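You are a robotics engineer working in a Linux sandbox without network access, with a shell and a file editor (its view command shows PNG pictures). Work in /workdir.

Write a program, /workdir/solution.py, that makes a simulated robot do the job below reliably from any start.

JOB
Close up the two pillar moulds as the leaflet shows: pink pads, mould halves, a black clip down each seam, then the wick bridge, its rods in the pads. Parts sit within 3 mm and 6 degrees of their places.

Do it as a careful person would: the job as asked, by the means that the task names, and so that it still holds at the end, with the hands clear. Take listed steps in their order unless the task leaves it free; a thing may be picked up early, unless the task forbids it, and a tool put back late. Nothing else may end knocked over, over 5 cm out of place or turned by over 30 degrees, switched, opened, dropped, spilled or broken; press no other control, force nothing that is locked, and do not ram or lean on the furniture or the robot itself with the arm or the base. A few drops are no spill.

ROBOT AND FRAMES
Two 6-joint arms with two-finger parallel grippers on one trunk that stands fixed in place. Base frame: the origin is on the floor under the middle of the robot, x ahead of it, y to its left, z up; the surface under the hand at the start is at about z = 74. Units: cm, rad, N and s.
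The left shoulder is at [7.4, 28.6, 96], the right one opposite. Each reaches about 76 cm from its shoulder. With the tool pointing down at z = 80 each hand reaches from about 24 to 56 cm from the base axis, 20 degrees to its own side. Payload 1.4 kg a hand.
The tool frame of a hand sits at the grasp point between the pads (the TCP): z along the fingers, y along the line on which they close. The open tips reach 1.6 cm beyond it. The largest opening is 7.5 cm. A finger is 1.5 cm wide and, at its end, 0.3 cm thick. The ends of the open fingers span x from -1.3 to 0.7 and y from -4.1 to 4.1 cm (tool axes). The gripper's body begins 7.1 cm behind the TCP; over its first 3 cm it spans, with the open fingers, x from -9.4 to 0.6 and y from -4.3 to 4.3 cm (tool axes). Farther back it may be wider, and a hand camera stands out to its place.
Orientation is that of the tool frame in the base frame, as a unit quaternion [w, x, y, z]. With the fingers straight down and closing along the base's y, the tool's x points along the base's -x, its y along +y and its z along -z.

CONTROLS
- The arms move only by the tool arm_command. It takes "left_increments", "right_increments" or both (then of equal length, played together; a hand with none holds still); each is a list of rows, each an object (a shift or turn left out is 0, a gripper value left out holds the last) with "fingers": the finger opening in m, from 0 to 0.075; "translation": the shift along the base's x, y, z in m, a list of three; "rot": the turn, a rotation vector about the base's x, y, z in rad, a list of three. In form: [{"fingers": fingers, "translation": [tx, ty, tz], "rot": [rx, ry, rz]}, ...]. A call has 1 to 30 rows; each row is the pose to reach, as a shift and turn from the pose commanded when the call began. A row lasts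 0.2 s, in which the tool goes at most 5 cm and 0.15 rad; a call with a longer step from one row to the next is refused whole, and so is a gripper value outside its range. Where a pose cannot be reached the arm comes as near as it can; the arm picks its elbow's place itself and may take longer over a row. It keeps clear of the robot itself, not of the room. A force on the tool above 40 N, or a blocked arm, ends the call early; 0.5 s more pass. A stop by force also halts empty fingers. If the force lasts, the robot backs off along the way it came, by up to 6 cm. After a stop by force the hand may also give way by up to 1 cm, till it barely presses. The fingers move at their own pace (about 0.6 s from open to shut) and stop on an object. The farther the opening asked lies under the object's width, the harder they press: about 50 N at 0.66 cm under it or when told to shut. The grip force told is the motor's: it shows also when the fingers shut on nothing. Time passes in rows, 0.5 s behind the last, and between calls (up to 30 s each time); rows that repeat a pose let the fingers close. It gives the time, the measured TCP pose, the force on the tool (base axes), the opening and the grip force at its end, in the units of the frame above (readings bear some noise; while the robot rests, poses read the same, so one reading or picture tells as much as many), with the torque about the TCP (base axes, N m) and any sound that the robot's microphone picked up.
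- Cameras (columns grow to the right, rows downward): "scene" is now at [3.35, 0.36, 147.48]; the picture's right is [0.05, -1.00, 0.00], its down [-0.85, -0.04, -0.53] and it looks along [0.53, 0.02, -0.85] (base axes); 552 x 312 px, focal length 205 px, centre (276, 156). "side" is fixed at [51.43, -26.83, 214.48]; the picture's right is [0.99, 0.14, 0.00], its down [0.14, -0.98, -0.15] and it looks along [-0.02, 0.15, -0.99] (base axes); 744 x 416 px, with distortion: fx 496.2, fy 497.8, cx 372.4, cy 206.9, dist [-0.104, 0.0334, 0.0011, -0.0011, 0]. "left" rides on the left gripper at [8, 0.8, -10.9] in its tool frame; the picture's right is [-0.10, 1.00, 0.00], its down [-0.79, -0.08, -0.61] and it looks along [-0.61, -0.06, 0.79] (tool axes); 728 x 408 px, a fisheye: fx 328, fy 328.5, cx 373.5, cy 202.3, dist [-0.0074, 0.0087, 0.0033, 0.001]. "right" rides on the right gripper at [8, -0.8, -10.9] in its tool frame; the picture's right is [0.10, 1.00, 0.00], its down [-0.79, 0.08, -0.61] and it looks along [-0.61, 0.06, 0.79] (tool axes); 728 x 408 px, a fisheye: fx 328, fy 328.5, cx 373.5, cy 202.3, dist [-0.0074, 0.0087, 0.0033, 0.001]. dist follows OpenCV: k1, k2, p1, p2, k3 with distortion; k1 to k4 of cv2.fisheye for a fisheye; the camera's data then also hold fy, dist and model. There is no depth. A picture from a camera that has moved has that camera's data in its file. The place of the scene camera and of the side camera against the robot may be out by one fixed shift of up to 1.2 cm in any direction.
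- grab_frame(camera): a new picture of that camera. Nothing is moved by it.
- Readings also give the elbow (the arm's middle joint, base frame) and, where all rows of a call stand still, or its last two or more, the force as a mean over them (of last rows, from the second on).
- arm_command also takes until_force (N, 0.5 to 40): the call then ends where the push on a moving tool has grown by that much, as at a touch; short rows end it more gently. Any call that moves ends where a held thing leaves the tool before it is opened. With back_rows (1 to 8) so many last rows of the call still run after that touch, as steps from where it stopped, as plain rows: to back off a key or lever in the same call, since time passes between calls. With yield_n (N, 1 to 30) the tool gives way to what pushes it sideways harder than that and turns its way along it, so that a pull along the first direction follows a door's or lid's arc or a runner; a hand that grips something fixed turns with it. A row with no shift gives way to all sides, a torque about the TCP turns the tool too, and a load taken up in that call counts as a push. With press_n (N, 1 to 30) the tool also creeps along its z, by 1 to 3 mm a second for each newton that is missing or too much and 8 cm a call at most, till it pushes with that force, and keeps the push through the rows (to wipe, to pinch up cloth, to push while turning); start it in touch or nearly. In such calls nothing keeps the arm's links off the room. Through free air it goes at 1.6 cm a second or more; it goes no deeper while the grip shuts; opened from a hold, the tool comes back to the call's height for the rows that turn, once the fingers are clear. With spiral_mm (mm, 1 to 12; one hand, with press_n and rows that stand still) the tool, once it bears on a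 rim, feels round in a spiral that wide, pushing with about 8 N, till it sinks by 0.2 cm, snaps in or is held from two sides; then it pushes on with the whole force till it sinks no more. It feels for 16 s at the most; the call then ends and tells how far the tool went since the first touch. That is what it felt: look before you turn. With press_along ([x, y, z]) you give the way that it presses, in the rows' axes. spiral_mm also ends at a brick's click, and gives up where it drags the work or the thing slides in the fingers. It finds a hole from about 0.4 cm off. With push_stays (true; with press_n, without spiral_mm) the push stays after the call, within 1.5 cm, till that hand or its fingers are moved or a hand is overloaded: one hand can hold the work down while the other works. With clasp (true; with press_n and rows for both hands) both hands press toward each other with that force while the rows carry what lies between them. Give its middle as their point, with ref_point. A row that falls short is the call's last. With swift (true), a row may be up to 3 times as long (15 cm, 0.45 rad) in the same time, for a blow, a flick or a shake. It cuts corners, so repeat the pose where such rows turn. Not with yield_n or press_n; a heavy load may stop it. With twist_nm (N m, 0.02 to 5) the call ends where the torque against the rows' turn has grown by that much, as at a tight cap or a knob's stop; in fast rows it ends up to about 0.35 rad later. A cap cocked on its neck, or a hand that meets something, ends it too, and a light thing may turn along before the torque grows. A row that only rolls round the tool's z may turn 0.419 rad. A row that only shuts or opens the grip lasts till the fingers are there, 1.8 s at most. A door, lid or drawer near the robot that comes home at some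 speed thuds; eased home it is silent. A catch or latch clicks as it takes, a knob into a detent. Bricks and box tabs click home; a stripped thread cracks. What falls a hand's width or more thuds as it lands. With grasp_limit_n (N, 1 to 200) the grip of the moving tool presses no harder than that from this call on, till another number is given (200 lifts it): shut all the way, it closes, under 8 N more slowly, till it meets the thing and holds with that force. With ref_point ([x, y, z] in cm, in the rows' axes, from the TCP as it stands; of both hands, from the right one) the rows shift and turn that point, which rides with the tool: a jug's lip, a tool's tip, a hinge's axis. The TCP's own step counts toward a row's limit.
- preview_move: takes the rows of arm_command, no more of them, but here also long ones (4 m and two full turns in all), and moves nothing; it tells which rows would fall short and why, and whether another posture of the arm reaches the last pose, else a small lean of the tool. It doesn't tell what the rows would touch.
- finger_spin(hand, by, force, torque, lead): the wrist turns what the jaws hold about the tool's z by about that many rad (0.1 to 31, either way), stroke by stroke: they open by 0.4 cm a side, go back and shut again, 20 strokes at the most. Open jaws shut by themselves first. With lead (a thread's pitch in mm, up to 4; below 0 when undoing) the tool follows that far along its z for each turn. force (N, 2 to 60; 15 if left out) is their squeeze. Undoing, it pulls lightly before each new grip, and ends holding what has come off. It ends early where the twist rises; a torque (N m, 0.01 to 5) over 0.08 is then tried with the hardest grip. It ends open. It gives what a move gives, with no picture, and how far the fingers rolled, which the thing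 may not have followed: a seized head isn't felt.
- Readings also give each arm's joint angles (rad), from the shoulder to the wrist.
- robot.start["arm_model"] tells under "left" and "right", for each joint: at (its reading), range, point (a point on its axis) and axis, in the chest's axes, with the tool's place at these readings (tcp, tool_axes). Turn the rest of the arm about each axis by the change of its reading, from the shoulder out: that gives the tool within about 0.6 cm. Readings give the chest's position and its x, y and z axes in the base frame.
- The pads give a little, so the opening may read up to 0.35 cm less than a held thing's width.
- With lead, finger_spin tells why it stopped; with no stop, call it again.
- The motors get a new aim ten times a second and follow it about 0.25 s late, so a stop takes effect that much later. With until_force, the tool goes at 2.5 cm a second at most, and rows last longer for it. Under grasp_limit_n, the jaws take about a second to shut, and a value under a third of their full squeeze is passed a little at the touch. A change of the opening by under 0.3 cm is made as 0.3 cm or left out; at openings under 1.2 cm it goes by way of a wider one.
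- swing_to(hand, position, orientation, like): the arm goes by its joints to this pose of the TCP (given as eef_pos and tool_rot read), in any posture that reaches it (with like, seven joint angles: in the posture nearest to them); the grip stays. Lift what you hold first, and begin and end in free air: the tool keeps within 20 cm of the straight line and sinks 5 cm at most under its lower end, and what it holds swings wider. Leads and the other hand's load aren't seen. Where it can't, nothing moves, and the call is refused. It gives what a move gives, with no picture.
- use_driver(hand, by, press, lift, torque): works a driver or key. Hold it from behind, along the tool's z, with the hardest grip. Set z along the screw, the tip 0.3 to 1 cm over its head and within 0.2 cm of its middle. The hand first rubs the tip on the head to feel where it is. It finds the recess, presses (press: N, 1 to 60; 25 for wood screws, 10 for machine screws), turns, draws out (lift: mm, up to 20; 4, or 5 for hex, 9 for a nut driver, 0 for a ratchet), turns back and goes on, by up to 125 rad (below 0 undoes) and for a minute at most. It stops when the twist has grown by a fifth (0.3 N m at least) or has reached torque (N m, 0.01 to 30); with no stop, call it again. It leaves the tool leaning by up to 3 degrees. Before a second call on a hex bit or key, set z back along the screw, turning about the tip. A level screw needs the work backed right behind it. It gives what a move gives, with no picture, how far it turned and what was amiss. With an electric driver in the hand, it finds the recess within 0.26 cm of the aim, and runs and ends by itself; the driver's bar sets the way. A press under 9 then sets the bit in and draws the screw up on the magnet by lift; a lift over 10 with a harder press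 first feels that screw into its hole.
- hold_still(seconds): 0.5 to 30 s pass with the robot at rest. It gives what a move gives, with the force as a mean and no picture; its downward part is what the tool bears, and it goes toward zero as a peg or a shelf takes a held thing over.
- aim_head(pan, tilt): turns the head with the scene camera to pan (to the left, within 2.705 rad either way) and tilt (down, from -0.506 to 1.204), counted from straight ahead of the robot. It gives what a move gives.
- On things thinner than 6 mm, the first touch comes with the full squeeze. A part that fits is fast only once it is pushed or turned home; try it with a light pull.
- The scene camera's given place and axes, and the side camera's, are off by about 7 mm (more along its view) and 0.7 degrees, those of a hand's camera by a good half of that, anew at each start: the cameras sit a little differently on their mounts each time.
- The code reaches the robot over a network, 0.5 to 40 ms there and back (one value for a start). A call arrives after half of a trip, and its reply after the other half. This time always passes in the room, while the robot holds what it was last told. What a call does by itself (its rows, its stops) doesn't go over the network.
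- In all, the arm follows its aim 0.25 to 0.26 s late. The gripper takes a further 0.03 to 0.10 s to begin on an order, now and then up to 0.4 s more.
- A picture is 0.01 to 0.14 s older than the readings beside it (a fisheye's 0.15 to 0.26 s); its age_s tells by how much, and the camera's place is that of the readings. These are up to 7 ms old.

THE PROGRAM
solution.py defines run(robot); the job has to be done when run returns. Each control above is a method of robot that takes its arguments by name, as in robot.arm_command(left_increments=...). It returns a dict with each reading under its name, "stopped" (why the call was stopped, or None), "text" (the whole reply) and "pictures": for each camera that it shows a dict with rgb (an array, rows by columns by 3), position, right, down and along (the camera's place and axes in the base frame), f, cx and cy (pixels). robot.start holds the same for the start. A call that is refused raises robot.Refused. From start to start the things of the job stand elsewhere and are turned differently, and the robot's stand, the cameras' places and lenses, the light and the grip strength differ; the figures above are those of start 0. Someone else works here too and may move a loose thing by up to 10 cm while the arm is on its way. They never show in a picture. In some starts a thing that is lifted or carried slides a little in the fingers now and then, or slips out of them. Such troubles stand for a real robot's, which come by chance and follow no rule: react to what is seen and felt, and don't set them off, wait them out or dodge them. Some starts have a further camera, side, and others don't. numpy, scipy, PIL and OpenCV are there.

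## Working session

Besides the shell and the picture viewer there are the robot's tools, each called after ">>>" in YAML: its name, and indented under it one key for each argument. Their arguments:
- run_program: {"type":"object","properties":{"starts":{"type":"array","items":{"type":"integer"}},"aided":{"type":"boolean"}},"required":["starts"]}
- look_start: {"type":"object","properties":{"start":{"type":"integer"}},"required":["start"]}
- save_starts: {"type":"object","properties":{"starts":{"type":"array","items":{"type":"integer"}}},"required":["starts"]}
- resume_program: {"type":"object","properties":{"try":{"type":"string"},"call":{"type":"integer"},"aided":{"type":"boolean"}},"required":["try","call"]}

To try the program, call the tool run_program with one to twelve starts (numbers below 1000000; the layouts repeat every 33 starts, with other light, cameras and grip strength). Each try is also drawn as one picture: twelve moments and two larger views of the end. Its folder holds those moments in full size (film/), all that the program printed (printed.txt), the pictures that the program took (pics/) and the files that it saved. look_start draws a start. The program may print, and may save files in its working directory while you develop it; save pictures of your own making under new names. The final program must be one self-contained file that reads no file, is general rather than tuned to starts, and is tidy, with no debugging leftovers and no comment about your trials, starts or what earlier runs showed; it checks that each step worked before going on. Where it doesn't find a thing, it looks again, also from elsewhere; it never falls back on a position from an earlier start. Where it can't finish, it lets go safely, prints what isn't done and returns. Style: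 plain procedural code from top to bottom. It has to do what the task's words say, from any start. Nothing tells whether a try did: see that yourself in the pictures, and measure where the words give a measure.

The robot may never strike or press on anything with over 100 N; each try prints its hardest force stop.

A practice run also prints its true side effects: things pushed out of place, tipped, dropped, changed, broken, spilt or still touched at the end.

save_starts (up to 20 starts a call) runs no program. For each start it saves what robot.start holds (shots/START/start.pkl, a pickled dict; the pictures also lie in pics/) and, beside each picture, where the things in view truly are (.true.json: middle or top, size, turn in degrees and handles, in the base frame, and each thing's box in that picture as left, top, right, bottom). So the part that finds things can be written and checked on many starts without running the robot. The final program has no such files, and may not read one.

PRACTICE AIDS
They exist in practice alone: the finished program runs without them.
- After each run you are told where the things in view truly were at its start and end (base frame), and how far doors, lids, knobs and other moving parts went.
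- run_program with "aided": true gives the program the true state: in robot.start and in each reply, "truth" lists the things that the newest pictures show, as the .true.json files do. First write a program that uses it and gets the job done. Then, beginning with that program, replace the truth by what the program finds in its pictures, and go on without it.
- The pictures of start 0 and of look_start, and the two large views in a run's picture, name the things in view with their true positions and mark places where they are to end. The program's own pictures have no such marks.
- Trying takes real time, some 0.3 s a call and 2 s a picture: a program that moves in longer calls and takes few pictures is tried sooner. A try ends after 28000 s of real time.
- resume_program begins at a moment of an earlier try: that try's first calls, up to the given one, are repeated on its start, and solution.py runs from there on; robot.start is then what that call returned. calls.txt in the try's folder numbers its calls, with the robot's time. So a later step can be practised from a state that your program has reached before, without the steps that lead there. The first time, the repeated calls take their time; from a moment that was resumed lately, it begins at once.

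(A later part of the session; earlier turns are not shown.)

```bash
cd /workdir/dev; sed -n '/^def pixel_motion/,/^def fine_fit/p' src/4_vision.py; grep -n "as_read\|WORLD\[\"joints\"\]\|\"force\"" src/*.py | cut -c1-170
```

```text
def pixel_motion(view, marks, bodies):
    """The marks' pixels, and how they move when each of these bodies is nudged."""
    points = mark_points(marks)
    pixels = project(view, points)
    slope = np.stack([(project(view, points + 1e-3 * axis) - pixels) * 1e3 for axis in (X, Y, Z)], 2)
    motion = np.zeros((len(points), 2, 6 * len(bodies)))
    for column, body in enumerate(bodies):
        riders = np.array([rides_on(other, body) for other in WORLD["bodies"]])
        share = riders[marks["owner"]].astype(float) - (body is view["eye"])
        moved, axes = share != 0, frame_of(body)[:3, :3]
        shift = slope[moved] * share[moved, None, None]
        turn = np.cross((points[moved] - place(body)[:3, 3])[:, None], shift)
        motion[moved, :, 6 * column:6 * column + 6] = np.concatenate([shift @ axes, turn @ axes], 2)
    return pixels, motion


def find_edges(view, marks, pixels, reach):
    """For each mark, how far across it lies the nearest strong edge of the right colours, and if any does."""
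    reach = np.broadcast_to(reach, len(pixels))[:, None]
    steps = np.arange(-np.ceil(reach.max()) - 2.5, np.ceil(reach.max()) + 2.6, 0.5)
    line = pixels[:, None] + steps[:, None] * marks["across"][:, None]
    along = marks["across"][:, None, ::-1] * [0.7, -0.7]
    profile = sum(sample(view["linear"], line + side * along, cv2.INTER_CUBIC) for side in (-1, 1)) / 2
    level = np.sqrt(np.maximum((profile[:, 5:-3] + profile[:, 3:-5]).sum(2) / 6, 0.02))
    change = np.linalg.norm(profile[:, 5:-3] - profile[:, 3:-5], axis=2)
    both_sides, one_side = 1, 0
    for own, other, beside in ((marks["before"], marks["after"], line[:, :-8]), (marks["after"], marks["before"], line[:, 8:])):
        fit, bare = sample_colours(view, np.where(own == BACKGROUND, other, own), beside), own[:, None] == BACKGROUND
        both_sides, one_side = both_sides * np.where(bare, 1 - fit, fit), np.maximum(one_side, fit * ~bare)
    gate, steps, rows = np.maximum(both_sides, 0.4 * one_side * (reach < 4)), steps[4:-4], np.arange(len(pixels))
    peak = (change >= np.roll(change, 1, 1)) & (change > np.roll(change, -1, 1)) & (abs(steps) <= reach)
    score = change / level * gate * (gate > 0.2) * peak * np.exp(-0.7 * (steps / reach) ** 2)
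    best = score.argmax(1).clip(1, len(steps) - 2)
    low, top, high = change[rows, best - 1], change[rows, best], change[rows, best + 1]
    offset = steps[best] + 0.25 * (low - high) / np.minimum(low - 2 * top + high, -1e-6)
    found = (score[rows, best] > 0.045) & (marks["outline"] | (reach[:, 0] < 4))
    return np.where(found, offset, 0), found


def rough_fit(view, marks, body):
    """Try many poses of one body within its uncertainty and keep the one whose outlines part the colours best."""
    pixels, motion = pixel_motion(view, marks, [body])
    rows = np.flatnonzero(marks["outline"] & motion.any((1, 2)))
    if len(rows) < 12:
        return
    rows = rows[::1 + len(rows) // 300]
    marks, pixels = pick_rows(marks, rows), pixels[rows]
    root = np.linalg.cholesky(cov_of([body]))
    motion = (motion[rows] @ root).astype(np.float32)
    blur = np.median(np.linalg.norm(motion, axis=(1, 2)))
    colour = np.minimum(marks["before"], marks["after"])
    inward = (marks["across"] * np.where(marks["after"] == colour, 1, -1)[:, None])[:, None]
    weight = np.bincount(marks["owner"])[marks["owner"]] ** -0.5
    dice, best, scatter, width = np.random.default_rng(0), np.zeros(6), np.eye(6) * 1.5, blur / 3
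    while width > 1.2:
        tries = np.r_[[best], dice.multivariate_normal(best, scatter, 700)]
        spots = pixels[:, None] + (motion @ tries.T.astype(np.float32)).transpose(0, 2, 1)
        depth = inward * dice.uniform(1.5, 1.5 + width, (len(rows), 1, 1))
        parted = sample_colours(view, colour, spots + depth) * (1 - sample_colours(view, colour, spots - depth))
        score = weight @ parted / weight.sum() - 0.003 * (tries ** 2).sum(1)
        good = tries[np.argsort(-score)[:25]]
        best, scatter, width = good[0], 0.7 * np.cov(good.T) + 0.05 * scatter, width * 0.6
    body["T"] = nudged(body["T"], root @ best)


def fine_fit(view, marks, bodies, expected, cov, reaches):
src/6_track.py:217:    return take_in(camera, picture, WORLD["joints"][camera])
src/7_motion.py:24:        arm["force"] = np.array(reply[hand + "_wrist_force"])
src/7_motion.py:25:        WORLD["joints"][hand] = np.array(reply[hand + "_joint angles"])
src/7_motion.py:26:    WORLD["joints"]["scene"] = np.array(reply["head pan, tilt"])
src/7_motion.py:37:def as_read(hand, poses):
src/7_motion.py:129:    return leaned[np.minimum(solve_arm(hand, as_read(hand, leaned))[1], 0).argmax()]
src/7_motion.py:156:    ends = np.clip(solve_arm(hand, as_read(hand, np.array([up[-1], down[0]])))[0], JOINT_LOW, JOINT_HIGH)
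src/7_motion.py:157:    error = inverse(as_read(hand, np.eye(4)))
src/7_motion.py:159:    rows = rows_along(hand, as_read(hand, np.array(up[1:] + across + down)))
src/7_motion.py:170:        travel(hand, goal @ inverse(as_read(hand, np.eye(4))))
src/8_plan.py:133:        room[:, side][clear] = np.minimum(*(solve_arm(hand, as_read(hand, raised(poses[clear], up)))[1] for up in (0, lift)))
src/9_job.py:18:        eye["joints"] = WORLD["joints"][camera]
src/9_job.py:75:        worth = np.where(solve_arm(hand, as_read(hand, poses))[1] < 0.03, -1, worth / (1 + tried_in_vain(poses)))
src/9_job.py:270:    TRACE("pressed", wiggle, (miss[:3] * 10).round(1), (miss[3:] / DEG).round(1), WORLD["arms"][hand]["force"])
```

```bash
cd /workdir/dev; wc -l src/*; cat src/1_geometry.py src/2_shapes.py src/3_bodies.py
```

```text
  119 src/1_geometry.py
  158 src/2_shapes.py
  109 src/3_bodies.py
  266 src/4_vision.py
  169 src/5_search.py
  217 src/6_track.py
  170 src/7_motion.py
  267 src/8_plan.py
  461 src/9_job.py
 1936 total
"""Close up the two pillar moulds: pads, rear halves, front halves, seam clips, wick bridge.

Every part has a shape model. The edges of these models are fitted to each picture, and one
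Kalman filter keeps the poses of all parts together with the error of each hand's readings.
A part is gripped so that the arm can both pick it up and seat it, and is steered into its
seat by the hand's camera. Units are cm and rad; a pose is a 4 x 4 matrix.
"""
import functools

import cv2
import numpy as np
from scipy.linalg import block_diag
from scipy.spatial.transform import Rotation

TABLE, STAND_FRONT = 74.0, 16.7
X, Y, Z = np.eye(3)
DEG = np.pi / 180


# ---------------------------------------------------------------- poses

def pose(position=(0, 0, 0), turn=(0, 0, 0)):
    """The pose with this position and rotation vector."""
    T = np.eye(4)
    T[:3, :3] = cv2.Rodrigues(np.array(turn, float))[0]
    T[:3, 3] = position
    return T


def pose_from_axes(position, x, y, z):
    """The pose with this position and, as nearly as can be, these axes."""
    left, _, right = np.linalg.svd(np.column_stack([x, y, z]))
    T = pose(position)
    T[:3, :3] = left @ right
    return T


def inverse(T):
    return np.linalg.inv(T)


def apply(T, points):
    return np.asarray(points, float) @ T[:3, :3].T + T[:3, 3]


def nudged(T, step):
    """T shifted by step[:3] and turned about its own origin by step[3:]."""
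    moved = pose(turn=step[3:]) @ T
    moved[:3, 3] = T[:3, 3] + step[:3]
    return moved


def step_between(start, end):
    """The step that nudges start onto end."""
    turn = Rotation.from_matrix(end[:3, :3] @ start[:3, :3].T).as_rotvec()
    return np.r_[end[:3, 3] - start[:3, 3], turn]


def apart(start, end):
    """Distance and angle between two poses."""
    step = step_between(start, end)
    return np.linalg.norm(step[:3]), np.linalg.norm(step[3:])


def turned_about(T, pivot, turn):
    return pose(pivot, turn) @ pose(-np.asarray(pivot)) @ T


def raised(T, height):
    return pose(Z * height) @ T


def unit(vectors):
    return vectors / (np.linalg.norm(vectors, axis=-1, keepdims=True) + 1e-12)


# ---------------------------------------------------------------- arm kinematics

SIDE = {"left": 1, "right": -1}
SHOULDER = {hand: np.array([6.0, 30.0 * side, 96.0]) for hand, side in SIDE.items()}
SHOULDER_OUT, UPPER_ARM, WRIST_LINK = 2.0, 26.4, 7.4
FOREARM, FOREARM_BEND = np.hypot(24.5, 6.0), np.arctan2(6.0, 24.5)
WRIST_TO_TCP = np.array([4.4, 0.0, 16.63])
JOINT_LOW = np.array([-2.0, -1.536, 0.035, -1.536, -1.536, -2.059])
JOINT_HIGH = np.array([2.0, 2.059, 3.054, 1.43, 1.536, 2.059])


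def tool_pose(hand, joints):
    """The tool's pose for heading, shoulder, elbow, wrist pitch, wrist yaw and roll."""
    heading, shoulder, elbow, pitch, yaw, roll = joints
    slopes = np.array([shoulder, shoulder + elbow - FOREARM_BEND, shoulder + elbow + pitch])
    links = np.array([UPPER_ARM, FOREARM, WRIST_LINK])
    wrist = pose([SHOULDER_OUT + links @ np.sin(slopes), 0, links @ np.cos(slopes)], Y * slopes[2])
    return (pose(SHOULDER[hand], Z * heading) @ wrist @ pose(turn=X * yaw) @ pose(turn=Z * roll)
            @ pose(WRIST_TO_TCP))


def solve_arm(hand, poses):
    """Joints for one tool pose or many, and the room left to the arm's limits (below 0: out of reach)."""
    R = poses[..., :3, :3]
    wrist = poses[..., :3, 3] - R @ WRIST_TO_TCP - SHOULDER[hand]
    heading = np.arctan2(wrist[..., 1], wrist[..., 0])
    cos, sin = np.cos(heading)[..., None], np.sin(heading)[..., None]
    outward = cos * R[..., 0, :] + sin * R[..., 1, :]
    across = cos * R[..., 1, :] - sin * R[..., 0, :]
    slope = np.arctan2(outward[..., 2], R[..., 2, 2]) % (2 * np.pi)
    out = np.hypot(wrist[..., 0], wrist[..., 1]) - SHOULDER_OUT - WRIST_LINK * np.sin(slope)
    up = wrist[..., 2] - WRIST_LINK * np.cos(slope)
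    span = np.hypot(out, up)
    bend = np.arccos(np.clip((span ** 2 - UPPER_ARM ** 2 - FOREARM ** 2) / (2 * UPPER_ARM * FOREARM), -1, 1))
    shoulder = np.arctan2(out, up) - np.arctan2(FOREARM * np.sin(bend), UPPER_ARM + FOREARM * np.cos(bend))
    elbow = bend + FOREARM_BEND
    joints = np.stack([heading, shoulder, elbow, slope - shoulder - elbow,
                       -np.arcsin(np.clip(across[..., 2], -1, 1)),
                       np.arctan2(across[..., 0], across[..., 1])], -1)
    room = np.minimum(joints - JOINT_LOW, JOINT_HIGH - joints).min(-1) - 0.025
    return joints, np.minimum(room, (UPPER_ARM + FOREARM - 0.25 - span) / 20)


# ---------------------------------------------------------------- shapes of the parts

TEAL, ORANGE, PINK, WOOD, DARK, UNMODELLED, BACKGROUND = range(7)
PLATE_TOP, LEDGE, RIM_TOP = 1.0, 1.6, 2.4
PAD_HEIGHT, HALF_HEIGHT, CLIP_HEIGHT, CLIP_CAP, ROD_LENGTH = 2.5, 9.0, 4.4, 0.4, 9.0
WALL, FLANGE_END, CLIP_OUT = 0.3, 4.7, 4.8
SOCKET_X = {6: -6.8, 4: 6.8}     # the moulds go by their number of sides
APOTHEM = {6: 2.2, 4: 2.0}
MOULD_COLOUR = {6: TEAL, 4: ORANGE}
BLOCK_TOP, BRIDGE_IN_BLOCK = 4.0, 0.6
# Sections of a finger from its root to its tip: z, back x, front x, thickness.
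FINGER = np.array([[-7.1, -7.0, 0.9, 2.35], [-5.28, -5.7, 0.88, 2.15], [-1.2, -2.6, 0.65, 0.72],
                   [0.0, -1.6, 0.72, 0.46], [1.6, -0.25, 0.69, 0.16]])


def half_ring(sides, apothem, gap=0.0):
    """Corners of the y > gap half of a regular polygon, from +x round to -x."""
    angles = np.arange(sides // 2 + 1) * 2 * np.pi / sides
    corners = apothem / np.cos(np.pi / sides) * np.c_[np.cos(angles), np.sin(angles)]
    corners[0] += (corners[1] - corners[0]) * gap / corners[1, 1]
    corners[-1] = corners[0] * [-1, 1]
    return corners


def swept(rails, ends=True):
    """Quads between neighbouring rails, each rail being a flat line and its height."""
    grid = np.array([np.c_[line, np.full(len(line), z)] for line, z in rails])
    quads = [[a[i], a[i + 1], b[i + 1], b[i]]
             for a, b in zip(grid, np.roll(grid, -1, 0)) for i in range(grid.shape[1] - 1)]
    return np.array(quads + ([grid[:, 0], grid[::-1, -1]] if ends else []))


def wall(outer, inner, bottom, top, ends=True):
    return swept([(outer, bottom), (outer, top), (inner, top), (inner, bottom)], ends)


def box(x0, x1, y0, y1, z0, z1):
    return wall([[x1, y0], [x1, y1]], [[x0, y0], [x0, y1]], z0, z1)


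def with_twin(quads):
    return np.r_[quads, quads * [-1, -1, 1]]


def face_normals(quads):
    return unit(np.cross(quads[:, 2] - quads[:, 0], quads[:, 3] - quads[:, 1]))


def edge_marks(quads, colours):
    """Points along the sharp edges of a shape, with the direction and number of each one's edge."""
    normals, edges, marks = face_normals(quads), {}, [np.zeros((0, 7))]
    for face in np.flatnonzero(colours != UNMODELLED):
        corners = [tuple(corner) for corner in np.round(quads[face], 3)]
        for ends in zip(corners, corners[1:] + corners[:1]):
            edges.setdefault(tuple(sorted(ends)), []).append(face)
    for number, (ends, faces) in enumerate(edges.items()):
        start, end = np.array(ends)
        length = np.linalg.norm(end - start)
        if length > 0.35 and (len(faces) == 1 or normals[faces[0]] @ normals[faces[1]] < 0.9):
            count, along = max(1, int((length - 0.2) / 0.25)), (end - start) / length
            offsets = 0.1 + (length - 0.2) * (np.arange(count) + 0.5) / count
            marks.append(np.c_[start + offsets[:, None] * along, np.tile(np.r_[along, number], (count, 1))])
    return np.concatenate(marks)


def surface_points(quads, spacing):
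    """Points spread over the faces of a shape, for keeping clear of it."""
    points = []
    for a, b, c, d in quads:
        u = np.linspace(0, 1, 2 + int(np.linalg.norm(b - a) / spacing))[:, None, None]
        v = np.linspace(0, 1, 2 + int(np.linalg.norm(d - a) / spacing))[None, :, None]
        points.append(((a + (b - a) * u) * (1 - v) + (d + (c - d) * u) * v).reshape(-1, 3))
    points = np.concatenate(points)
    return points[np.unique(np.round(points / 0.25), axis=0, return_index=True)[1]]


def make_shape(*pieces):
    """A shape from pairs of quads and their colour."""
    quads = np.concatenate([piece for piece, _ in pieces])
    colours = np.concatenate([np.full(len(piece), colour) for piece, colour in pieces])
    corners = np.unique(np.round(quads.reshape(-1, 3), 3), axis=0)
    low, high = corners.min(0), corners.max(0)
    return {"quads": quads, "colours": colours, "normals": face_normals(quads), "corners": corners,
            "marks": edge_marks(quads, colours), "middle": (low + high) / 2, "half size": (high - low) / 2,
            "radius": np.linalg.norm(corners - (low + high) / 2, axis=1).max()}


def base_shape():
    pieces = [(box(-13.5, 13.5, -5.5, 5.5, 0, PLATE_TOP), DARK)]
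    for sides, inner in APOTHEM.items():
        ledge = wall(half_ring(sides, inner + 0.98), half_ring(sides, inner + 0.05), PLATE_TOP, LEDGE, False)
        rim = wall(half_ring(sides, inner + 0.97, 0.41), half_ring(sides, inner + 0.4, 0.41), LEDGE, RIM_TOP)
        pieces += [(with_twin(ledge) + X * SOCKET_X[sides], DARK),
                   (with_twin(rim) + X * SOCKET_X[sides], MOULD_COLOUR[sides])]
    return make_shape(*pieces)


def pad_shape(sides):
    size = APOTHEM[sides] - 0.05
    section = [(size, 0), (size, PAD_HEIGHT - 0.2), (size - 0.15, PAD_HEIGHT), (0.63, PAD_HEIGHT), (0.02, 0)]
    return make_shape((with_twin(swept([(half_ring(sides, r), z) for r, z in section], False)), PINK))


def half_shape(sides):
    bead = np.array([[FLANGE_END, 0.48], [FLANGE_END - 0.39, 0.48], [FLANGE_END - 0.4, WALL - 0.02]])
    seam = bead * [1, 0]
    outer = np.r_[bead, half_ring(sides, APOTHEM[sides] + WALL - 0.02, WALL - 0.02), bead[::-1] * [-1, 1]]
    inner = np.r_[seam, half_ring(sides, APOTHEM[sides]), seam[::-1] * [-1, 1]]
    return make_shape((wall(outer, inner, 0, HALF_HEIGHT), MOULD_COLOUR[sides]))


def clip_shape():
    """A channel that is open towards -x and closed at the top."""
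    outer = [[-1, -0.94], [1, -0.94], [1, 0.94], [-1, 0.94]]
    inner = [[-1, -0.4], [0, -0.4], [0, 0.4], [-1, 0.4]]
    cap = box(-1, 0, -0.4, 0.4, CLIP_HEIGHT - CLIP_CAP, CLIP_HEIGHT)
    return make_shape((wall(outer, inner, 0, CLIP_HEIGHT), DARK), (cap, DARK))


def bridge_pieces(lift):
    bar = box(-12.4, 12.4, -0.79, 0.79, ROD_LENGTH, ROD_LENGTH + 1.3)
    rods = with_twin(box(6.65, 6.95, -0.15, 0.15, 0, ROD_LENGTH))
    return (bar + Z * lift, WOOD), (rods + Z * lift, UNMODELLED)


@functools.lru_cache(maxsize=None)
def gripper_shape(opening):
    rails = [([[back, 0], [front, 0], [front, thick], [back, thick], [back, 0]], z)
             for z, back, front, thick in FINGER]
    sides = swept(rails, False)[:-4] + Y * opening / 2
    root, blade = sides[:4], np.r_[sides[4:], sides[None, -4:, 3]]
    reach = opening / 2 + 2.6
    return make_shape((blade, DARK), (blade[:, ::-1] * [1, -1, 1], DARK),
                      (root, UNMODELLED), (root[:, ::-1] * [1, -1, 1], UNMODELLED),
                      (box(-9.4, 1.0, -reach, reach, -8.0, -6.6), UNMODELLED),
                      (box(-9.4, 0.8, -4.7, 4.7, -20.0, -7.5), UNMODELLED))


BLOCK = (box(-8.8, 8.8, -2.8, 2.8, 0, BLOCK_TOP), WOOD)
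SHAPES = {"base": base_shape(), "pad6": pad_shape(6), "pad4": pad_shape(4),
          "half6": half_shape(6), "half4": half_shape(4), "clip": clip_shape(),
          "unread clip": make_shape((box(-0.97, 0.97, -0.97, 0.97, 0, CLIP_HEIGHT), DARK)),
          "bridge": make_shape(*bridge_pieces(0)), "block": make_shape(BLOCK),
          "loaded block": make_shape(BLOCK, *bridge_pieces(BRIDGE_IN_BLOCK)),
          "robot stand": make_shape((box(-8, STAND_FRONT, -45, 45, 81, 85.3), UNMODELLED))}
CLOUDS = {kind: surface_points(shape["quads"], 3.0) + X if kind == "robot stand" else surface_points(shape["quads"], 0.9)
          for kind, shape in SHAPES.items()}
# The ways a thing can rest, upright first, each with the turn in degrees after which it looks the same.
STANCES = {kind: [(pose(turn=X * roll * DEG) @ pose(turn=Z * spin * DEG), period) for roll, spin, period in ways]
           for kinds, ways in {
               ("base",): [(0, 0, 360)],
               ("block", "loaded block"): [(0, 0, 180)],
               ("pad6",): [(0, 0, 60), (180, 0, 60), (90, 0, 360)],
               ("pad4",): [(0, 0, 90), (180, 0, 90), (90, 45, 360)],
               ("half6",): [(0, 0, 360), (90, 0, 180), (-90, 0, 180)],
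               ("half4",): [(0, 0, 360), (90, 0, 180), (-90, 30.3, 360)],
               ("clip", "unread clip"): [(0, 0, 90), (90, 0, 180)],
               ("bridge",): [(0, 0, 180), (86, 0, 360)]}.items() for kind in kinds}
# ---------------------------------------------------------------- what is known of the world
# A body is a thing, a camera mount or a pair of fingers. Its pose "T" counts from its parent,
# or from its "reading" if it has none. WORLD["cov"] is the joint covariance of all these poses.

WORLD = {}


def spread(across, height, tilt, turn, lever=(0, 0, 0)):
    """Covariance of a pose from its deviations in cm and degrees; the lever leads from its pivot to its origin."""
    swing = np.eye(6)
    swing[:3, 3:] = np.cross(lever, np.eye(3))
    root = swing * [across, across, height, tilt * DEG, tilt * DEG, turn * DEG]
    return root @ root.T


def add_body(kind, T, cov, parent=None, **notes):
    body = {"kind": kind, "number": len(WORLD["bodies"]), "T": T, "parent": parent, "reading": np.eye(4),
            "state": "fixed", "seat": None, "seen": 0, "agrees": 0.0, "creases": 0.0, "strikes": 0,
            "begun": False, "set aside": False, "fell": False, "offered": False, "detour": False, **notes}
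    WORLD["bodies"].append(body)
    WORLD["cov"] = block_diag(WORLD["cov"], cov)
    return body


def rows_of(bodies):
    return np.concatenate([6 * body["number"] + np.arange(6) for body in bodies])


def cov_of(bodies):
    return WORLD["cov"][np.ix_(rows_of(bodies), rows_of(bodies))]


def loosen(body, cov):
    """Allow for the body having moved a little."""
    WORLD["cov"][np.ix_(rows_of([body]), rows_of([body]))] += cov


def relocate(body, world_pose, cov, parent=None):
    """Forget where the body was and begin anew from this pose."""
    body["T"] = world_pose if parent is None else inverse(place(parent)) @ world_pose
    body["parent"] = parent
    WORLD["cov"][rows_of([body])] = 0
    WORLD["cov"][:, rows_of([body])] = 0
    loosen(body, cov)


def attach(thing, world_pose, play, parent, state):
    """Let a thing ride on a parent. In each picture it is then looked for anew, within this play."""
    relocate(thing, world_pose, play, parent)
    thing.update({"state": state, "rest": thing["T"], "first rest": thing["T"], "play": play})


def in_block():
    return place(WORLD["block"]) @ pose(Z * BRIDGE_IN_BLOCK)


def store(bridge):
    attach(bridge, in_block(), spread(0.1, 0.03, 1.5, 1), WORLD["block"], "stored")


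def set_loose(thing, world_pose, cov):
    relocate(thing, world_pose, cov)
    thing.update({"state": "loose", "seat": None, "detour": False})


def frame_of(body):
    return body["reading"] if body["parent"] is None else place(body["parent"])


def place(body):
    return frame_of(body) @ body["T"]


def rides_on(body, carrier):
    return body is carrier or (body["parent"] is not None and rides_on(body["parent"], carrier))


def shape_of(body):
    if body["kind"] == "fingers":
        return gripper_shape(round(body["opening"] * 25) / 25)
    return SHAPES.get(body["kind"])


def middle_of(body):
    return apply(place(body), shape_of(body)["middle"])


def solids():
    """The bodies that have a shape and a known place."""
    return [body for body in WORLD["bodies"]
            if shape_of(body) and not any(rides_on(body, lost) for lost in things("lost"))]


def things(*states):
    return [body for body in WORLD["bodies"] if body["state"] in states]


def upended(kind):
    """The turn that swaps the two ends of a clip or a mould half and leaves its open side as it is."""
    return turned_about(np.eye(4), SHAPES[kind]["middle"], (X if kind == "clip" else Y) * np.pi)


def underside(kind, T):
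    return apply(T, SHAPES[kind]["corners"])[:, 2].min()


def on_support(kind, T, level=TABLE):
    """T moved up or down till the thing rests on this level."""
    return raised(T, level - underside(kind, T))
```

```bash
cd /workdir/dev; cat src/6_track.py src/7_motion.py
```

```text
# ---------------------------------------------------------------- keeping track from picture to picture

UNREST, SEAT_PLAY = spread(0.02, 0.002, 0.01, 0.2), spread(0.07, 0.03, 0.7, 1.2)
STEADY_ERROR, POSTURE_ERROR = spread(1.0, 1.0, 3.0, 3.0), spread(0.6, 0.6, 1.6, 1.6)
ALONG_PADS = np.outer(*[[2.5, 1, 2.5, 1, 2.5, 1]] * 2)     # widens a held thing's play in the ways that it can slide


def allow_for_motion(eye, joints):
    """A camera's error has a steady part, and a part that changes as the joints move."""
    kept = np.exp(-np.linalg.norm(joints - eye["joints"]) / 1.2 - 0.02)
    own, steady = rows_of([eye]), rows_of([eye["steady"]])
    mix = np.eye(len(WORLD["cov"]))
    mix[own, own], mix[own, steady] = kept, 1 - kept
    WORLD["cov"] = mix @ WORLD["cov"] @ mix.T
    loosen(eye, (1 - kept ** 2) * eye["unsteady"])
    eye["T"] = nudged(eye["T"], (1 - kept) * step_between(eye["T"], eye["steady"]["T"]))
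    eye["joints"] = joints


def fit_all(view, shown, expected):
    """Fit the edges of the shown bodies together. Returns the covariance that results."""
    for reaches in ((12, 8, 5), (4, 3, 2)):
        marks = visible_marks(view, shown)
        cov = fine_fit(view, marks, WORLD["bodies"], expected, WORLD["cov"], reaches)
    grade(view, marks, shown)
    return cov


def doubtful(body):
    return body["seen"] >= 12 and body["agrees"] < 0.5


def forget(thing):
    """Count a thing as lost. If a part is lost at the same spot again, it may be lying down."""
    middle = middle_of(thing)
    relocate(thing, place(thing), np.eye(6))
    thing.update(state="lost", seat=None, kind="unread clip" if thing["kind"] == "clip" else thing["kind"])
    thing["fell"] |= any(kind == thing["kind"] and np.linalg.norm(spot - middle) < 4 for kind, spot in WORLD["refuted"])
    WORLD["refuted"].append((thing["kind"], middle))


def plainly_gone(view, thing):
    near = view["eye"] is WORLD["eyes"]["scene"] or pixels_per_cm(view, middle_of(thing)) > 8
    return thing["agrees"] < 0.35 and near and share_in_view(view, thing) > 0.5


def find_nearby(view, thing):
    """Try to fit a loose thing that is not quite where it was thought to be. Tells whether that worked."""
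    T, seen, agreed, kept = thing["T"], thing["seen"], thing["agrees"], WORLD["cov"].copy()
    flat = abs(on_support(thing["kind"], T)[2, 3] - T[2, 3]) < 0.2
    lever = T[:3, 3] - middle_of(thing)
    leeway = spread(0.6, 0.02, 0.1, 8, lever) if flat else spread(0.4, 0.4, 7, 4, lever)
    loosen(thing, leeway)
    rough_fit(view, visible_marks(view, [thing]), thing)
    try_pose(view, thing, thing["T"], leeway / 4)
    TRACE("nearby", thing["kind"], thing["number"], thing["state"], seen, round(agreed, 2), thing["seen"], round(thing["agrees"], 2), np.round(apart(T, thing["T"]), 2))
    if thing["seen"] > max(15, 0.6 * seen) and thing["agrees"] > max(0.65, agreed + 0.2):
        return True
    WORLD["cov"] = kept
    thing.update(T=T, seen=seen, agrees=agreed)
    return False


def follow_slide(view, thing, slides, droops, leeway):
    """See whether a held or just seated thing matches the picture clearly better when slid down or drooping so far."""
    T, first, grades = thing["T"], thing["first rest"], {name: thing[name] for name in ("seen", "agrees", "creases")}
    starts = [pose(-slide * frame_of(thing)[2, :3]) @ first for slide in slides]
    starts += [turned_about(first, PINCH, Y * droop * DEG) for droop in droops]
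    matches = [(match_of(thing) + 0.1, T, grades)]
    for start in starts if grades["agrees"] < 0.92 else ():
        score, slid = try_pose(view, thing, start, leeway * thing["play"])
        if thing["seen"] >= max(15, 0.7 * grades["seen"]) and thing["agrees"] > grades["agrees"] + 0.06:
            matches.append((score, slid, {name: thing[name] for name in grades}))
    score, slid, grades = max(matches, key=lambda match: match[0])
    thing.update(T=slid, **grades)
    if slid is not T:
        TRACE("slid", thing["kind"], round(matches[0][0] - 0.1, 2), round(score, 2), thing["seen"], (step_between(thing["rest"], slid) * np.repeat([10, 1 / DEG], 3)).round(1))
        thing["rest"] = slid


def track(view):
    """Bring all poses in line with a picture, and forget loose things that are plainly not where they were."""
    eye, expected = view["eye"], [body["T"] for body in WORLD["bodies"]]
    in_hand = [body for body in solids() if rides_on(body, eye)][-1:]
    shown = [body for body in solids() if body["kind"] != "fingers" and body["state"] != "held"] + in_hand
    shown += [thing for thing in things("held") if thing["offered"] and not rides_on(thing, eye)]
    marks = visible_marks(view, shown)
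    for body in [eye] + in_hand:
        rough_fit(view, marks, body)
    cov = fit_all(view, shown, expected)
    misfits = [body for body in shown if doubtful(body) and body["state"] != "fixed"]
    if misfits:
        sound = [body for body in shown if not any(body is misfit for misfit in misfits)]
        fit_all(view, sound, expected)
        for thing in (thing for thing in misfits if thing["state"] == "loose"):
            if find_nearby(view, thing):
                sound.append(thing)
            elif plainly_gone(view, thing):
                TRACE("forget", thing["kind"], thing["number"])
                forget(thing)
            expected[thing["number"]] = thing["T"]
        cov = fit_all(view, sound, expected)
    WORLD["cov"] = cov
    for thing in things("held"):
        if rides_on(thing, eye) or thing["offered"]:
            follow_slide(view, thing, (0, 0.3, 0.6, 0.9), (-9, -4.5, 4.5, 9) * (thing["kind"] == "bridge"), ALONG_PADS)


def probe_light(view, points):
    """The brightness at those rows of points that the picture shows; nothing if they look too close together."""
    pixels = project(view, points)
    across, along = pixels[0, -1] - pixels[0, 0], pixels[-1, 0] - pixels[0, 0]
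    rows = unhidden(view, points.reshape(-1, 3), 0.15).reshape(len(points), -1).all(1)
    if rows.sum() < 4 or abs(np.linalg.det([across, along])) < 6 * np.linalg.norm([across, along], axis=1).max():
        return None
    return np.log(sample(view["linear"], pixels[rows]).sum(2) + 0.003) / 2


def read_clip(view, clip):
    """Weigh which side of a clip has the slot, a black stripe down its middle, and which of its ends is closed."""
    side = np.array([[[-0.97, y, z] for y in (-0.68, -0.15, 0.15, 0.68)] for z in np.linspace(1.5, 3.7, 7)])
    end = np.array([[[x, y, CLIP_HEIGHT] for y in np.linspace(-0.6, 0.6, 5)] for x in np.linspace(-0.6, 0.6, 5)])
    quarters, T, votes = [pose(turn=Z * turn * np.pi / 2) for turn in range(4)], place(clip), np.zeros(6)
    steep = abs(unit(camera_of(view)[:3, 3] - middle_of(clip)) @ T[:3, 2]) > 0.87
    for number, quarter in enumerate(quarters):
        light = probe_light(view, apply(T @ quarter, side))
        if light is not None:
            stripe = np.median(light[:, [0, 3]].min(1) - light[:, 1:3].min(1))
            votes[number] = 2 * (stripe > 0.5) - (np.median(np.ptp(light[:, 1:3], axis=1)) + abs(stripe) < 0.25 and not steep)
    for number, flip in ((4, np.eye(4)), (5, upended("clip"))) if clip["fell"] else ():
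        light = probe_light(view, apply(T @ flip, end))
        if light is not None:
            votes[number] = 1 * (np.ptp(light) > 0.7) - (np.ptp(light) < 0.4)
    TRACE("stripe", clip["number"], votes, clip["slot"])
    slot = clip["slot"] = np.clip(clip["slot"] + votes, -1, 3)
    second, first = np.argsort(slot[:4])[-2:]
    if slot[first] > slot[second] and (slot[4] != slot[5] or not clip["fell"]):
        turn = quarters[first] @ (upended("clip") if slot[4] > slot[5] else np.eye(4))
        clip.update(kind="clip", T=clip["T"] @ turn, slot=np.array([slot[first], -1, -1, -1, -1, 0]))
    else:
        clip["kind"] = "unread clip"


def square_up(view, clip):
    """A clip looks much the same in other turns about its length; keep the one that matches best."""
    T = clip["T"]
    matches = [(match_of(clip) + 0.05, T)]
    matches += [try_pose(view, clip, T @ pose(turn=Z * turn * DEG), spread(0.2, 0.02, 0.1, 8)) for turn in (-30, 30, 45)]
    clip["T"] = max(matches, key=lambda match: match[0])[1]
    grade(view, visible_marks(view, [clip]), [clip])
    if apart(T, clip["T"])[1] > 15 * DEG:
        TRACE("squared", clip["number"], [round(match[0], 2) for match in matches])
        loosen(clip, spread(0.1, 0, 0, 4))
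        clip.update(kind="unread clip", slot=np.zeros(6))


def check_still_seated(thing):
    """Forget a seated part when two pictures that show the base well, and should show the part, do not."""
    if thing["seen"] > 12 * min(shape_of(thing)["radius"], 6) and WORLD["base"]["agrees"] > 0.6:
        thing["strikes"] += 1
    if thing["seen"] > 12 and thing["agrees"] > 0.25:
        thing["strikes"] = 0
    if thing["strikes"] > 1:
        TRACE("unseated", thing["seat"])
        thing.update(fell=True, strikes=0)
        forget(thing)


def reconsider(view, thing):
    """Look for a loose thing that matches only so-so as if it were lost, and take a clearly better pose for it."""
    T, grades = thing["T"], {name: thing[name] for name in ("seen", "agrees", "creases")}
    thing["state"] = "lost"
    score, other = best_match(view, thing, expected_colours(view))
    thing["state"] = "loose"
    match = try_pose(view, thing, other, spread(0.1, 0.03, 0.1, 1))[0]
    distance, angle = apart(T, other)
    TRACE("reconsider", thing["kind"], thing["number"], grades["seen"], round(match_of(grades), 2), thing["seen"], round(match, 2), round(score, 2), round(distance, 1), round(angle / DEG))
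    if score > CLEAR_MATCH and match > match_of(grades) + 0.1 and distance < 15:
        relocate(thing, other, spread(1.5, 0.03, 0.1, 8))
    else:
        thing.update(T=T, **grades)


def given_pose(picture):
    return pose_from_axes(*(picture[name] for name in ("position", "right", "down", "along")))


def take_in(camera, picture, joints):
    """Learn what a picture tells."""
    eye = WORLD["eyes"][camera]
    eye["reading"] = given_pose(picture) @ inverse(eye["mount"])
    allow_for_motion(eye, joints)
    for thing in things("loose"):
        loosen(thing, UNREST)
    for thing in things("held", "seated", "stored"):
        relocate(thing, frame_of(thing) @ thing["rest"], thing["play"], thing["parent"])
    view = make_view(picture, eye)
    track(view)
    if search(view):
        track(view)
    for clip in things("loose"):
        if clip["kind"].endswith("clip") and clip["seen"] > 25:
            if clip["agrees"] < 0.88 and abs(clip["T"][2, 2]) > 0.9:
                square_up(view, clip)
            if clip["agrees"] > 0.7:
                read_clip(view, clip)
    for thing in things("loose") if camera in SIDE else ():
        if thing["kind"].startswith(("pad", "half", "bridge")) and thing["seen"] > 40 and thing["agrees"] < 0.88:
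            reconsider(view, thing)
    for thing in things("seated"):
        check_still_seated(thing)
    return view


def look(camera):
    picture = WORLD["robot"].grab_frame(camera=camera)["pictures"][camera]
    return take_in(camera, picture, WORLD["joints"][camera])
# ---------------------------------------------------------------- moving the arms

PINCH = np.array([0.2, 0.0, 1.0])     # the middle of the fingers' hold, in tool axes
CARRY_LEVEL = TABLE + 13.5
PARKED = {hand: np.array([0.8 * side, -0.25, 1.9, 1.2, 0, 0]) for hand, side in SIDE.items()}
LEANS = np.array(sorted(np.arange(-30, 70, 0.25), key=abs)) * DEG
WIND_UP = np.array([0.012, -0.018, -0.016, 0.032, 0.028, 0.018])
# The outermost points of a shut gripper, the four of the fingertips first, each with its share of the opening.
GRIPPER_CORNERS = np.array([[x, side * y, z, side * share] for x, y, z, share in (
    (0.7, 0.2, 1.6, 0.5), (-0.3, 0.2, 1.6, 0.5), (-10.0, 4.7, -5.7, 0.15), (1.0, 4.7, -6.6, 0.2),
    (8.7, 2.2, -9.8, 0), (10.2, 2.2, -11.7, 0)) for side in (-1, 1)])


class Setback(Exception):
    """A step did not work; the part is to be looked for and tried again."""


def note(reply):
    """Keep the readings of a reply."""
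    for hand, arm in WORLD["arms"].items():
        turn = Rotation.from_quat(np.roll(reply[hand + "_tool_rot"], -1)).as_rotvec()
        arm["eye"]["reading"] = pose(reply[hand + "_eef_pos"], turn)
        arm["fingers"]["opening"] = max(reply[hand + "_gripper_width"], 0)
        arm["force"] = np.array(reply[hand + "_wrist_force"])
        WORLD["joints"][hand] = np.array(reply[hand + "_joint angles"])
    WORLD["joints"]["scene"] = np.array(reply["head pan, tilt"])


def finger_pose(hand):
    return place(WORLD["arms"][hand]["fingers"])


def held_by(hand):
    return next((thing for thing in things("held") if thing["parent"] is WORLD["arms"][hand]["fingers"]), None)


def as_read(hand, poses):
    """What the arm reads when its fingers truly have these poses."""
    arm = WORLD["arms"][hand]
    return poses @ inverse(arm["eye"]["T"] @ arm["fingers"]["T"])


def play(hand, commands, opening=None):
    """Command these poses, one a row."""
    arm = WORLD["arms"][hand]
    for first in range(0, len(commands), 22):
        chunk = commands[first:first + 22]
        steps = [step_between(arm["command"], T) for T in chunk]
        grip = {} if opening is None else {"fingers": float(opening) / 100}
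        rows = [{"translation": (step[:3] / 100).tolist(), "rot": step[3:].tolist(), **grip} for step in steps]
        reply = WORLD["robot"].arm_command(**{hand + "_increments": rows})
        note(reply)
        arm["command"] = arm["eye"]["reading"] if reply["stopped"] else chunk[-1]
        if reply["stopped"]:
            raise Setback(reply["stopped"])


def rows_along(hand, nodes, speed=4.0):
    """Rows that lead from the present command through these commands, beginning and ending gently."""
    nodes = [WORLD["arms"][hand]["command"]] + list(nodes)
    steps = np.array([step_between(a, b) for a, b in zip(nodes, nodes[1:])])
    lengths = np.maximum(np.linalg.norm(steps[:, :3], axis=1) / speed, np.linalg.norm(steps[:, 3:], axis=1) / 0.135)
    ends = np.r_[0, np.cumsum(lengths + 1e-6)]
    count = int(np.ceil(ends[-1])) + 2
    pace = np.minimum(np.minimum(np.arange(count), np.arange(count)[::-1]) + 1, 3)
    marks = np.interp(np.cumsum(pace) / pace.sum() * ends[-1], ends, np.arange(len(nodes))) - 1e-9
    return [nudged(nodes[int(mark)], steps[int(mark)] * (mark % 1)) for mark in marks]


def command_for(hand, goal):
    """The command that should take the fingers to a pose close by, the arm trailing it as it does now."""
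    return nudged(WORLD["arms"][hand]["command"], step_between(finger_pose(hand), goal))


def glide(hand, goal, speed=1.0):
    rows = rows_along(hand, [command_for(hand, goal)], speed)
    play(hand, rows + rows[-1:])


def lagging(hand):
    distance, angle = apart(WORLD["arms"][hand]["command"], WORLD["arms"][hand]["eye"]["reading"])
    return distance > 1.8 or angle > 4 * DEG


def ease_off(hand):
    """Stop pushing, and stay put. If the arm still lags then, the robot has given up a command by itself."""
    arm = WORLD["arms"][hand]
    play(hand, rows_along(hand, [arm["eye"]["reading"]], 1.0))
    if lagging(hand):
        TRACE("resync", apart(arm["command"], arm["eye"]["reading"]))
        arm["command"] = arm["eye"]["reading"]


def steer(hand, goal):
    """Come down on a pose close by, every joint arriving from the same side each time, so that its slack repeats."""
    joints = solve_arm(hand, command_for(hand, within_reach(hand, goal)))[0]
    way = [tool_pose(hand, np.clip(joints + share * WIND_UP, JOINT_LOW, JOINT_HIGH)) for share in (1, 0.6, 0.3, 0.1, 0, 0)]
    play(hand, rows_along(hand, way[:1], 2.0) + way)
    lag = step_between(way[-1], WORLD["arms"][hand]["eye"]["reading"])[:3]
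    if lag[2] > 1.5 or np.linalg.norm(lag) > 2.5:
        ease_off(hand)
        raise Setback("the hand meets something")


def set_fingers(hand, opening):
    play(hand, [WORLD["arms"][hand]["command"]] * 3, opening)


def corners_along(axis, poses, openings):
    """One coordinate of the gripper's corners, for each pose of the fingers."""
    rows = poses[..., axis, :]
    return rows[..., :3] @ GRIPPER_CORNERS[:, :3].T + rows[..., 3:] + (rows[..., 1] * openings)[..., None] * GRIPPER_CORNERS[:, 3]


def lowest_point(hand, T):
    """The height of the lowest point of the gripper and its load, with the fingers at this pose."""
    thing, lowest = held_by(hand), corners_along(2, T, 7.5).min()
    return min(lowest, underside(thing["kind"], T @ thing["T"])) if thing else lowest


def within_reach(hand, T):
    """This pose of the fingers, leaned about the foot of their load no more than the arm needs."""
    thing = held_by(hand)
    pivot = apply(T, thing["T"][:3, 3] if thing else PINCH)
    axis = unit(np.cross(apply(T, -WRIST_TO_TCP) - SHOULDER[hand], Z))
    leaned = np.tile(pose(pivot), (len(LEANS), 1, 1))
    leaned[:, :3, :3] = Rotation.from_rotvec(np.outer(LEANS, axis)).as_matrix()
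    leaned = leaned @ pose(-pivot) @ T
    return leaned[np.minimum(solve_arm(hand, as_read(hand, leaned))[1], 0).argmax()]


def upward(T):
    """The way up from a pose. Close to the robot's stand it slants away from that."""
    return unit(Z + X * np.clip((STAND_FRONT + 5 - T[0, 3]) / 4, 0, 0.7))


def way_out(thing, T):
    """The direction in which open fingers at this pose leave a part: along a mould's wall, else up in their own plane."""
    if thing["kind"].startswith("half"):
        return place(thing)[:3, 2]
    return unit(upward(T) - upward(T) @ T[:3, 1] * T[:3, 1] - abs(T[2, 1]) * 3 * T[:3, 2])


def way_up(hand, T):
    """Poses of the fingers from T straight up to where all is clear of the things on the table."""
    way, lift = [within_reach(hand, T)], 0
    while lowest_point(hand, way[-1]) < CARRY_LEVEL and lift < 25:
        lift += min(1.5, CARRY_LEVEL + 0.2 - lowest_point(hand, way[-1]))
        way.append(within_reach(hand, raised(T, lift)))
    return way


def travel(hand, goal, opening=None):
    """Take the fingers up, across and down to a pose."""
    up, down = way_up(hand, finger_pose(hand)), way_up(hand, goal)[::-1]
    ends = np.clip(solve_arm(hand, as_read(hand, np.array([up[-1], down[0]])))[0], JOINT_LOW, JOINT_HIGH)
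    error = inverse(as_read(hand, np.eye(4)))
    across = [way_up(hand, tool_pose(hand, joints) @ error)[-1] for joints in np.linspace(*ends, 14)[1:-1]]
    rows = rows_along(hand, as_read(hand, np.array(up[1:] + across + down)))
    play(hand, rows + rows[-1:], opening)
    if lagging(hand):
        TRACE("lagging", apart(WORLD["arms"][hand]["command"], WORLD["arms"][hand]["eye"]["reading"]))
        ease_off(hand)


def park(hand):
    """Take an arm out of the other's way and out of the head's view."""
    goal = tool_pose(hand, PARKED[hand])
    if apart(WORLD["arms"][hand]["eye"]["reading"], goal)[0] > 4:
        travel(hand, goal @ inverse(as_read(hand, np.eye(4))))
```

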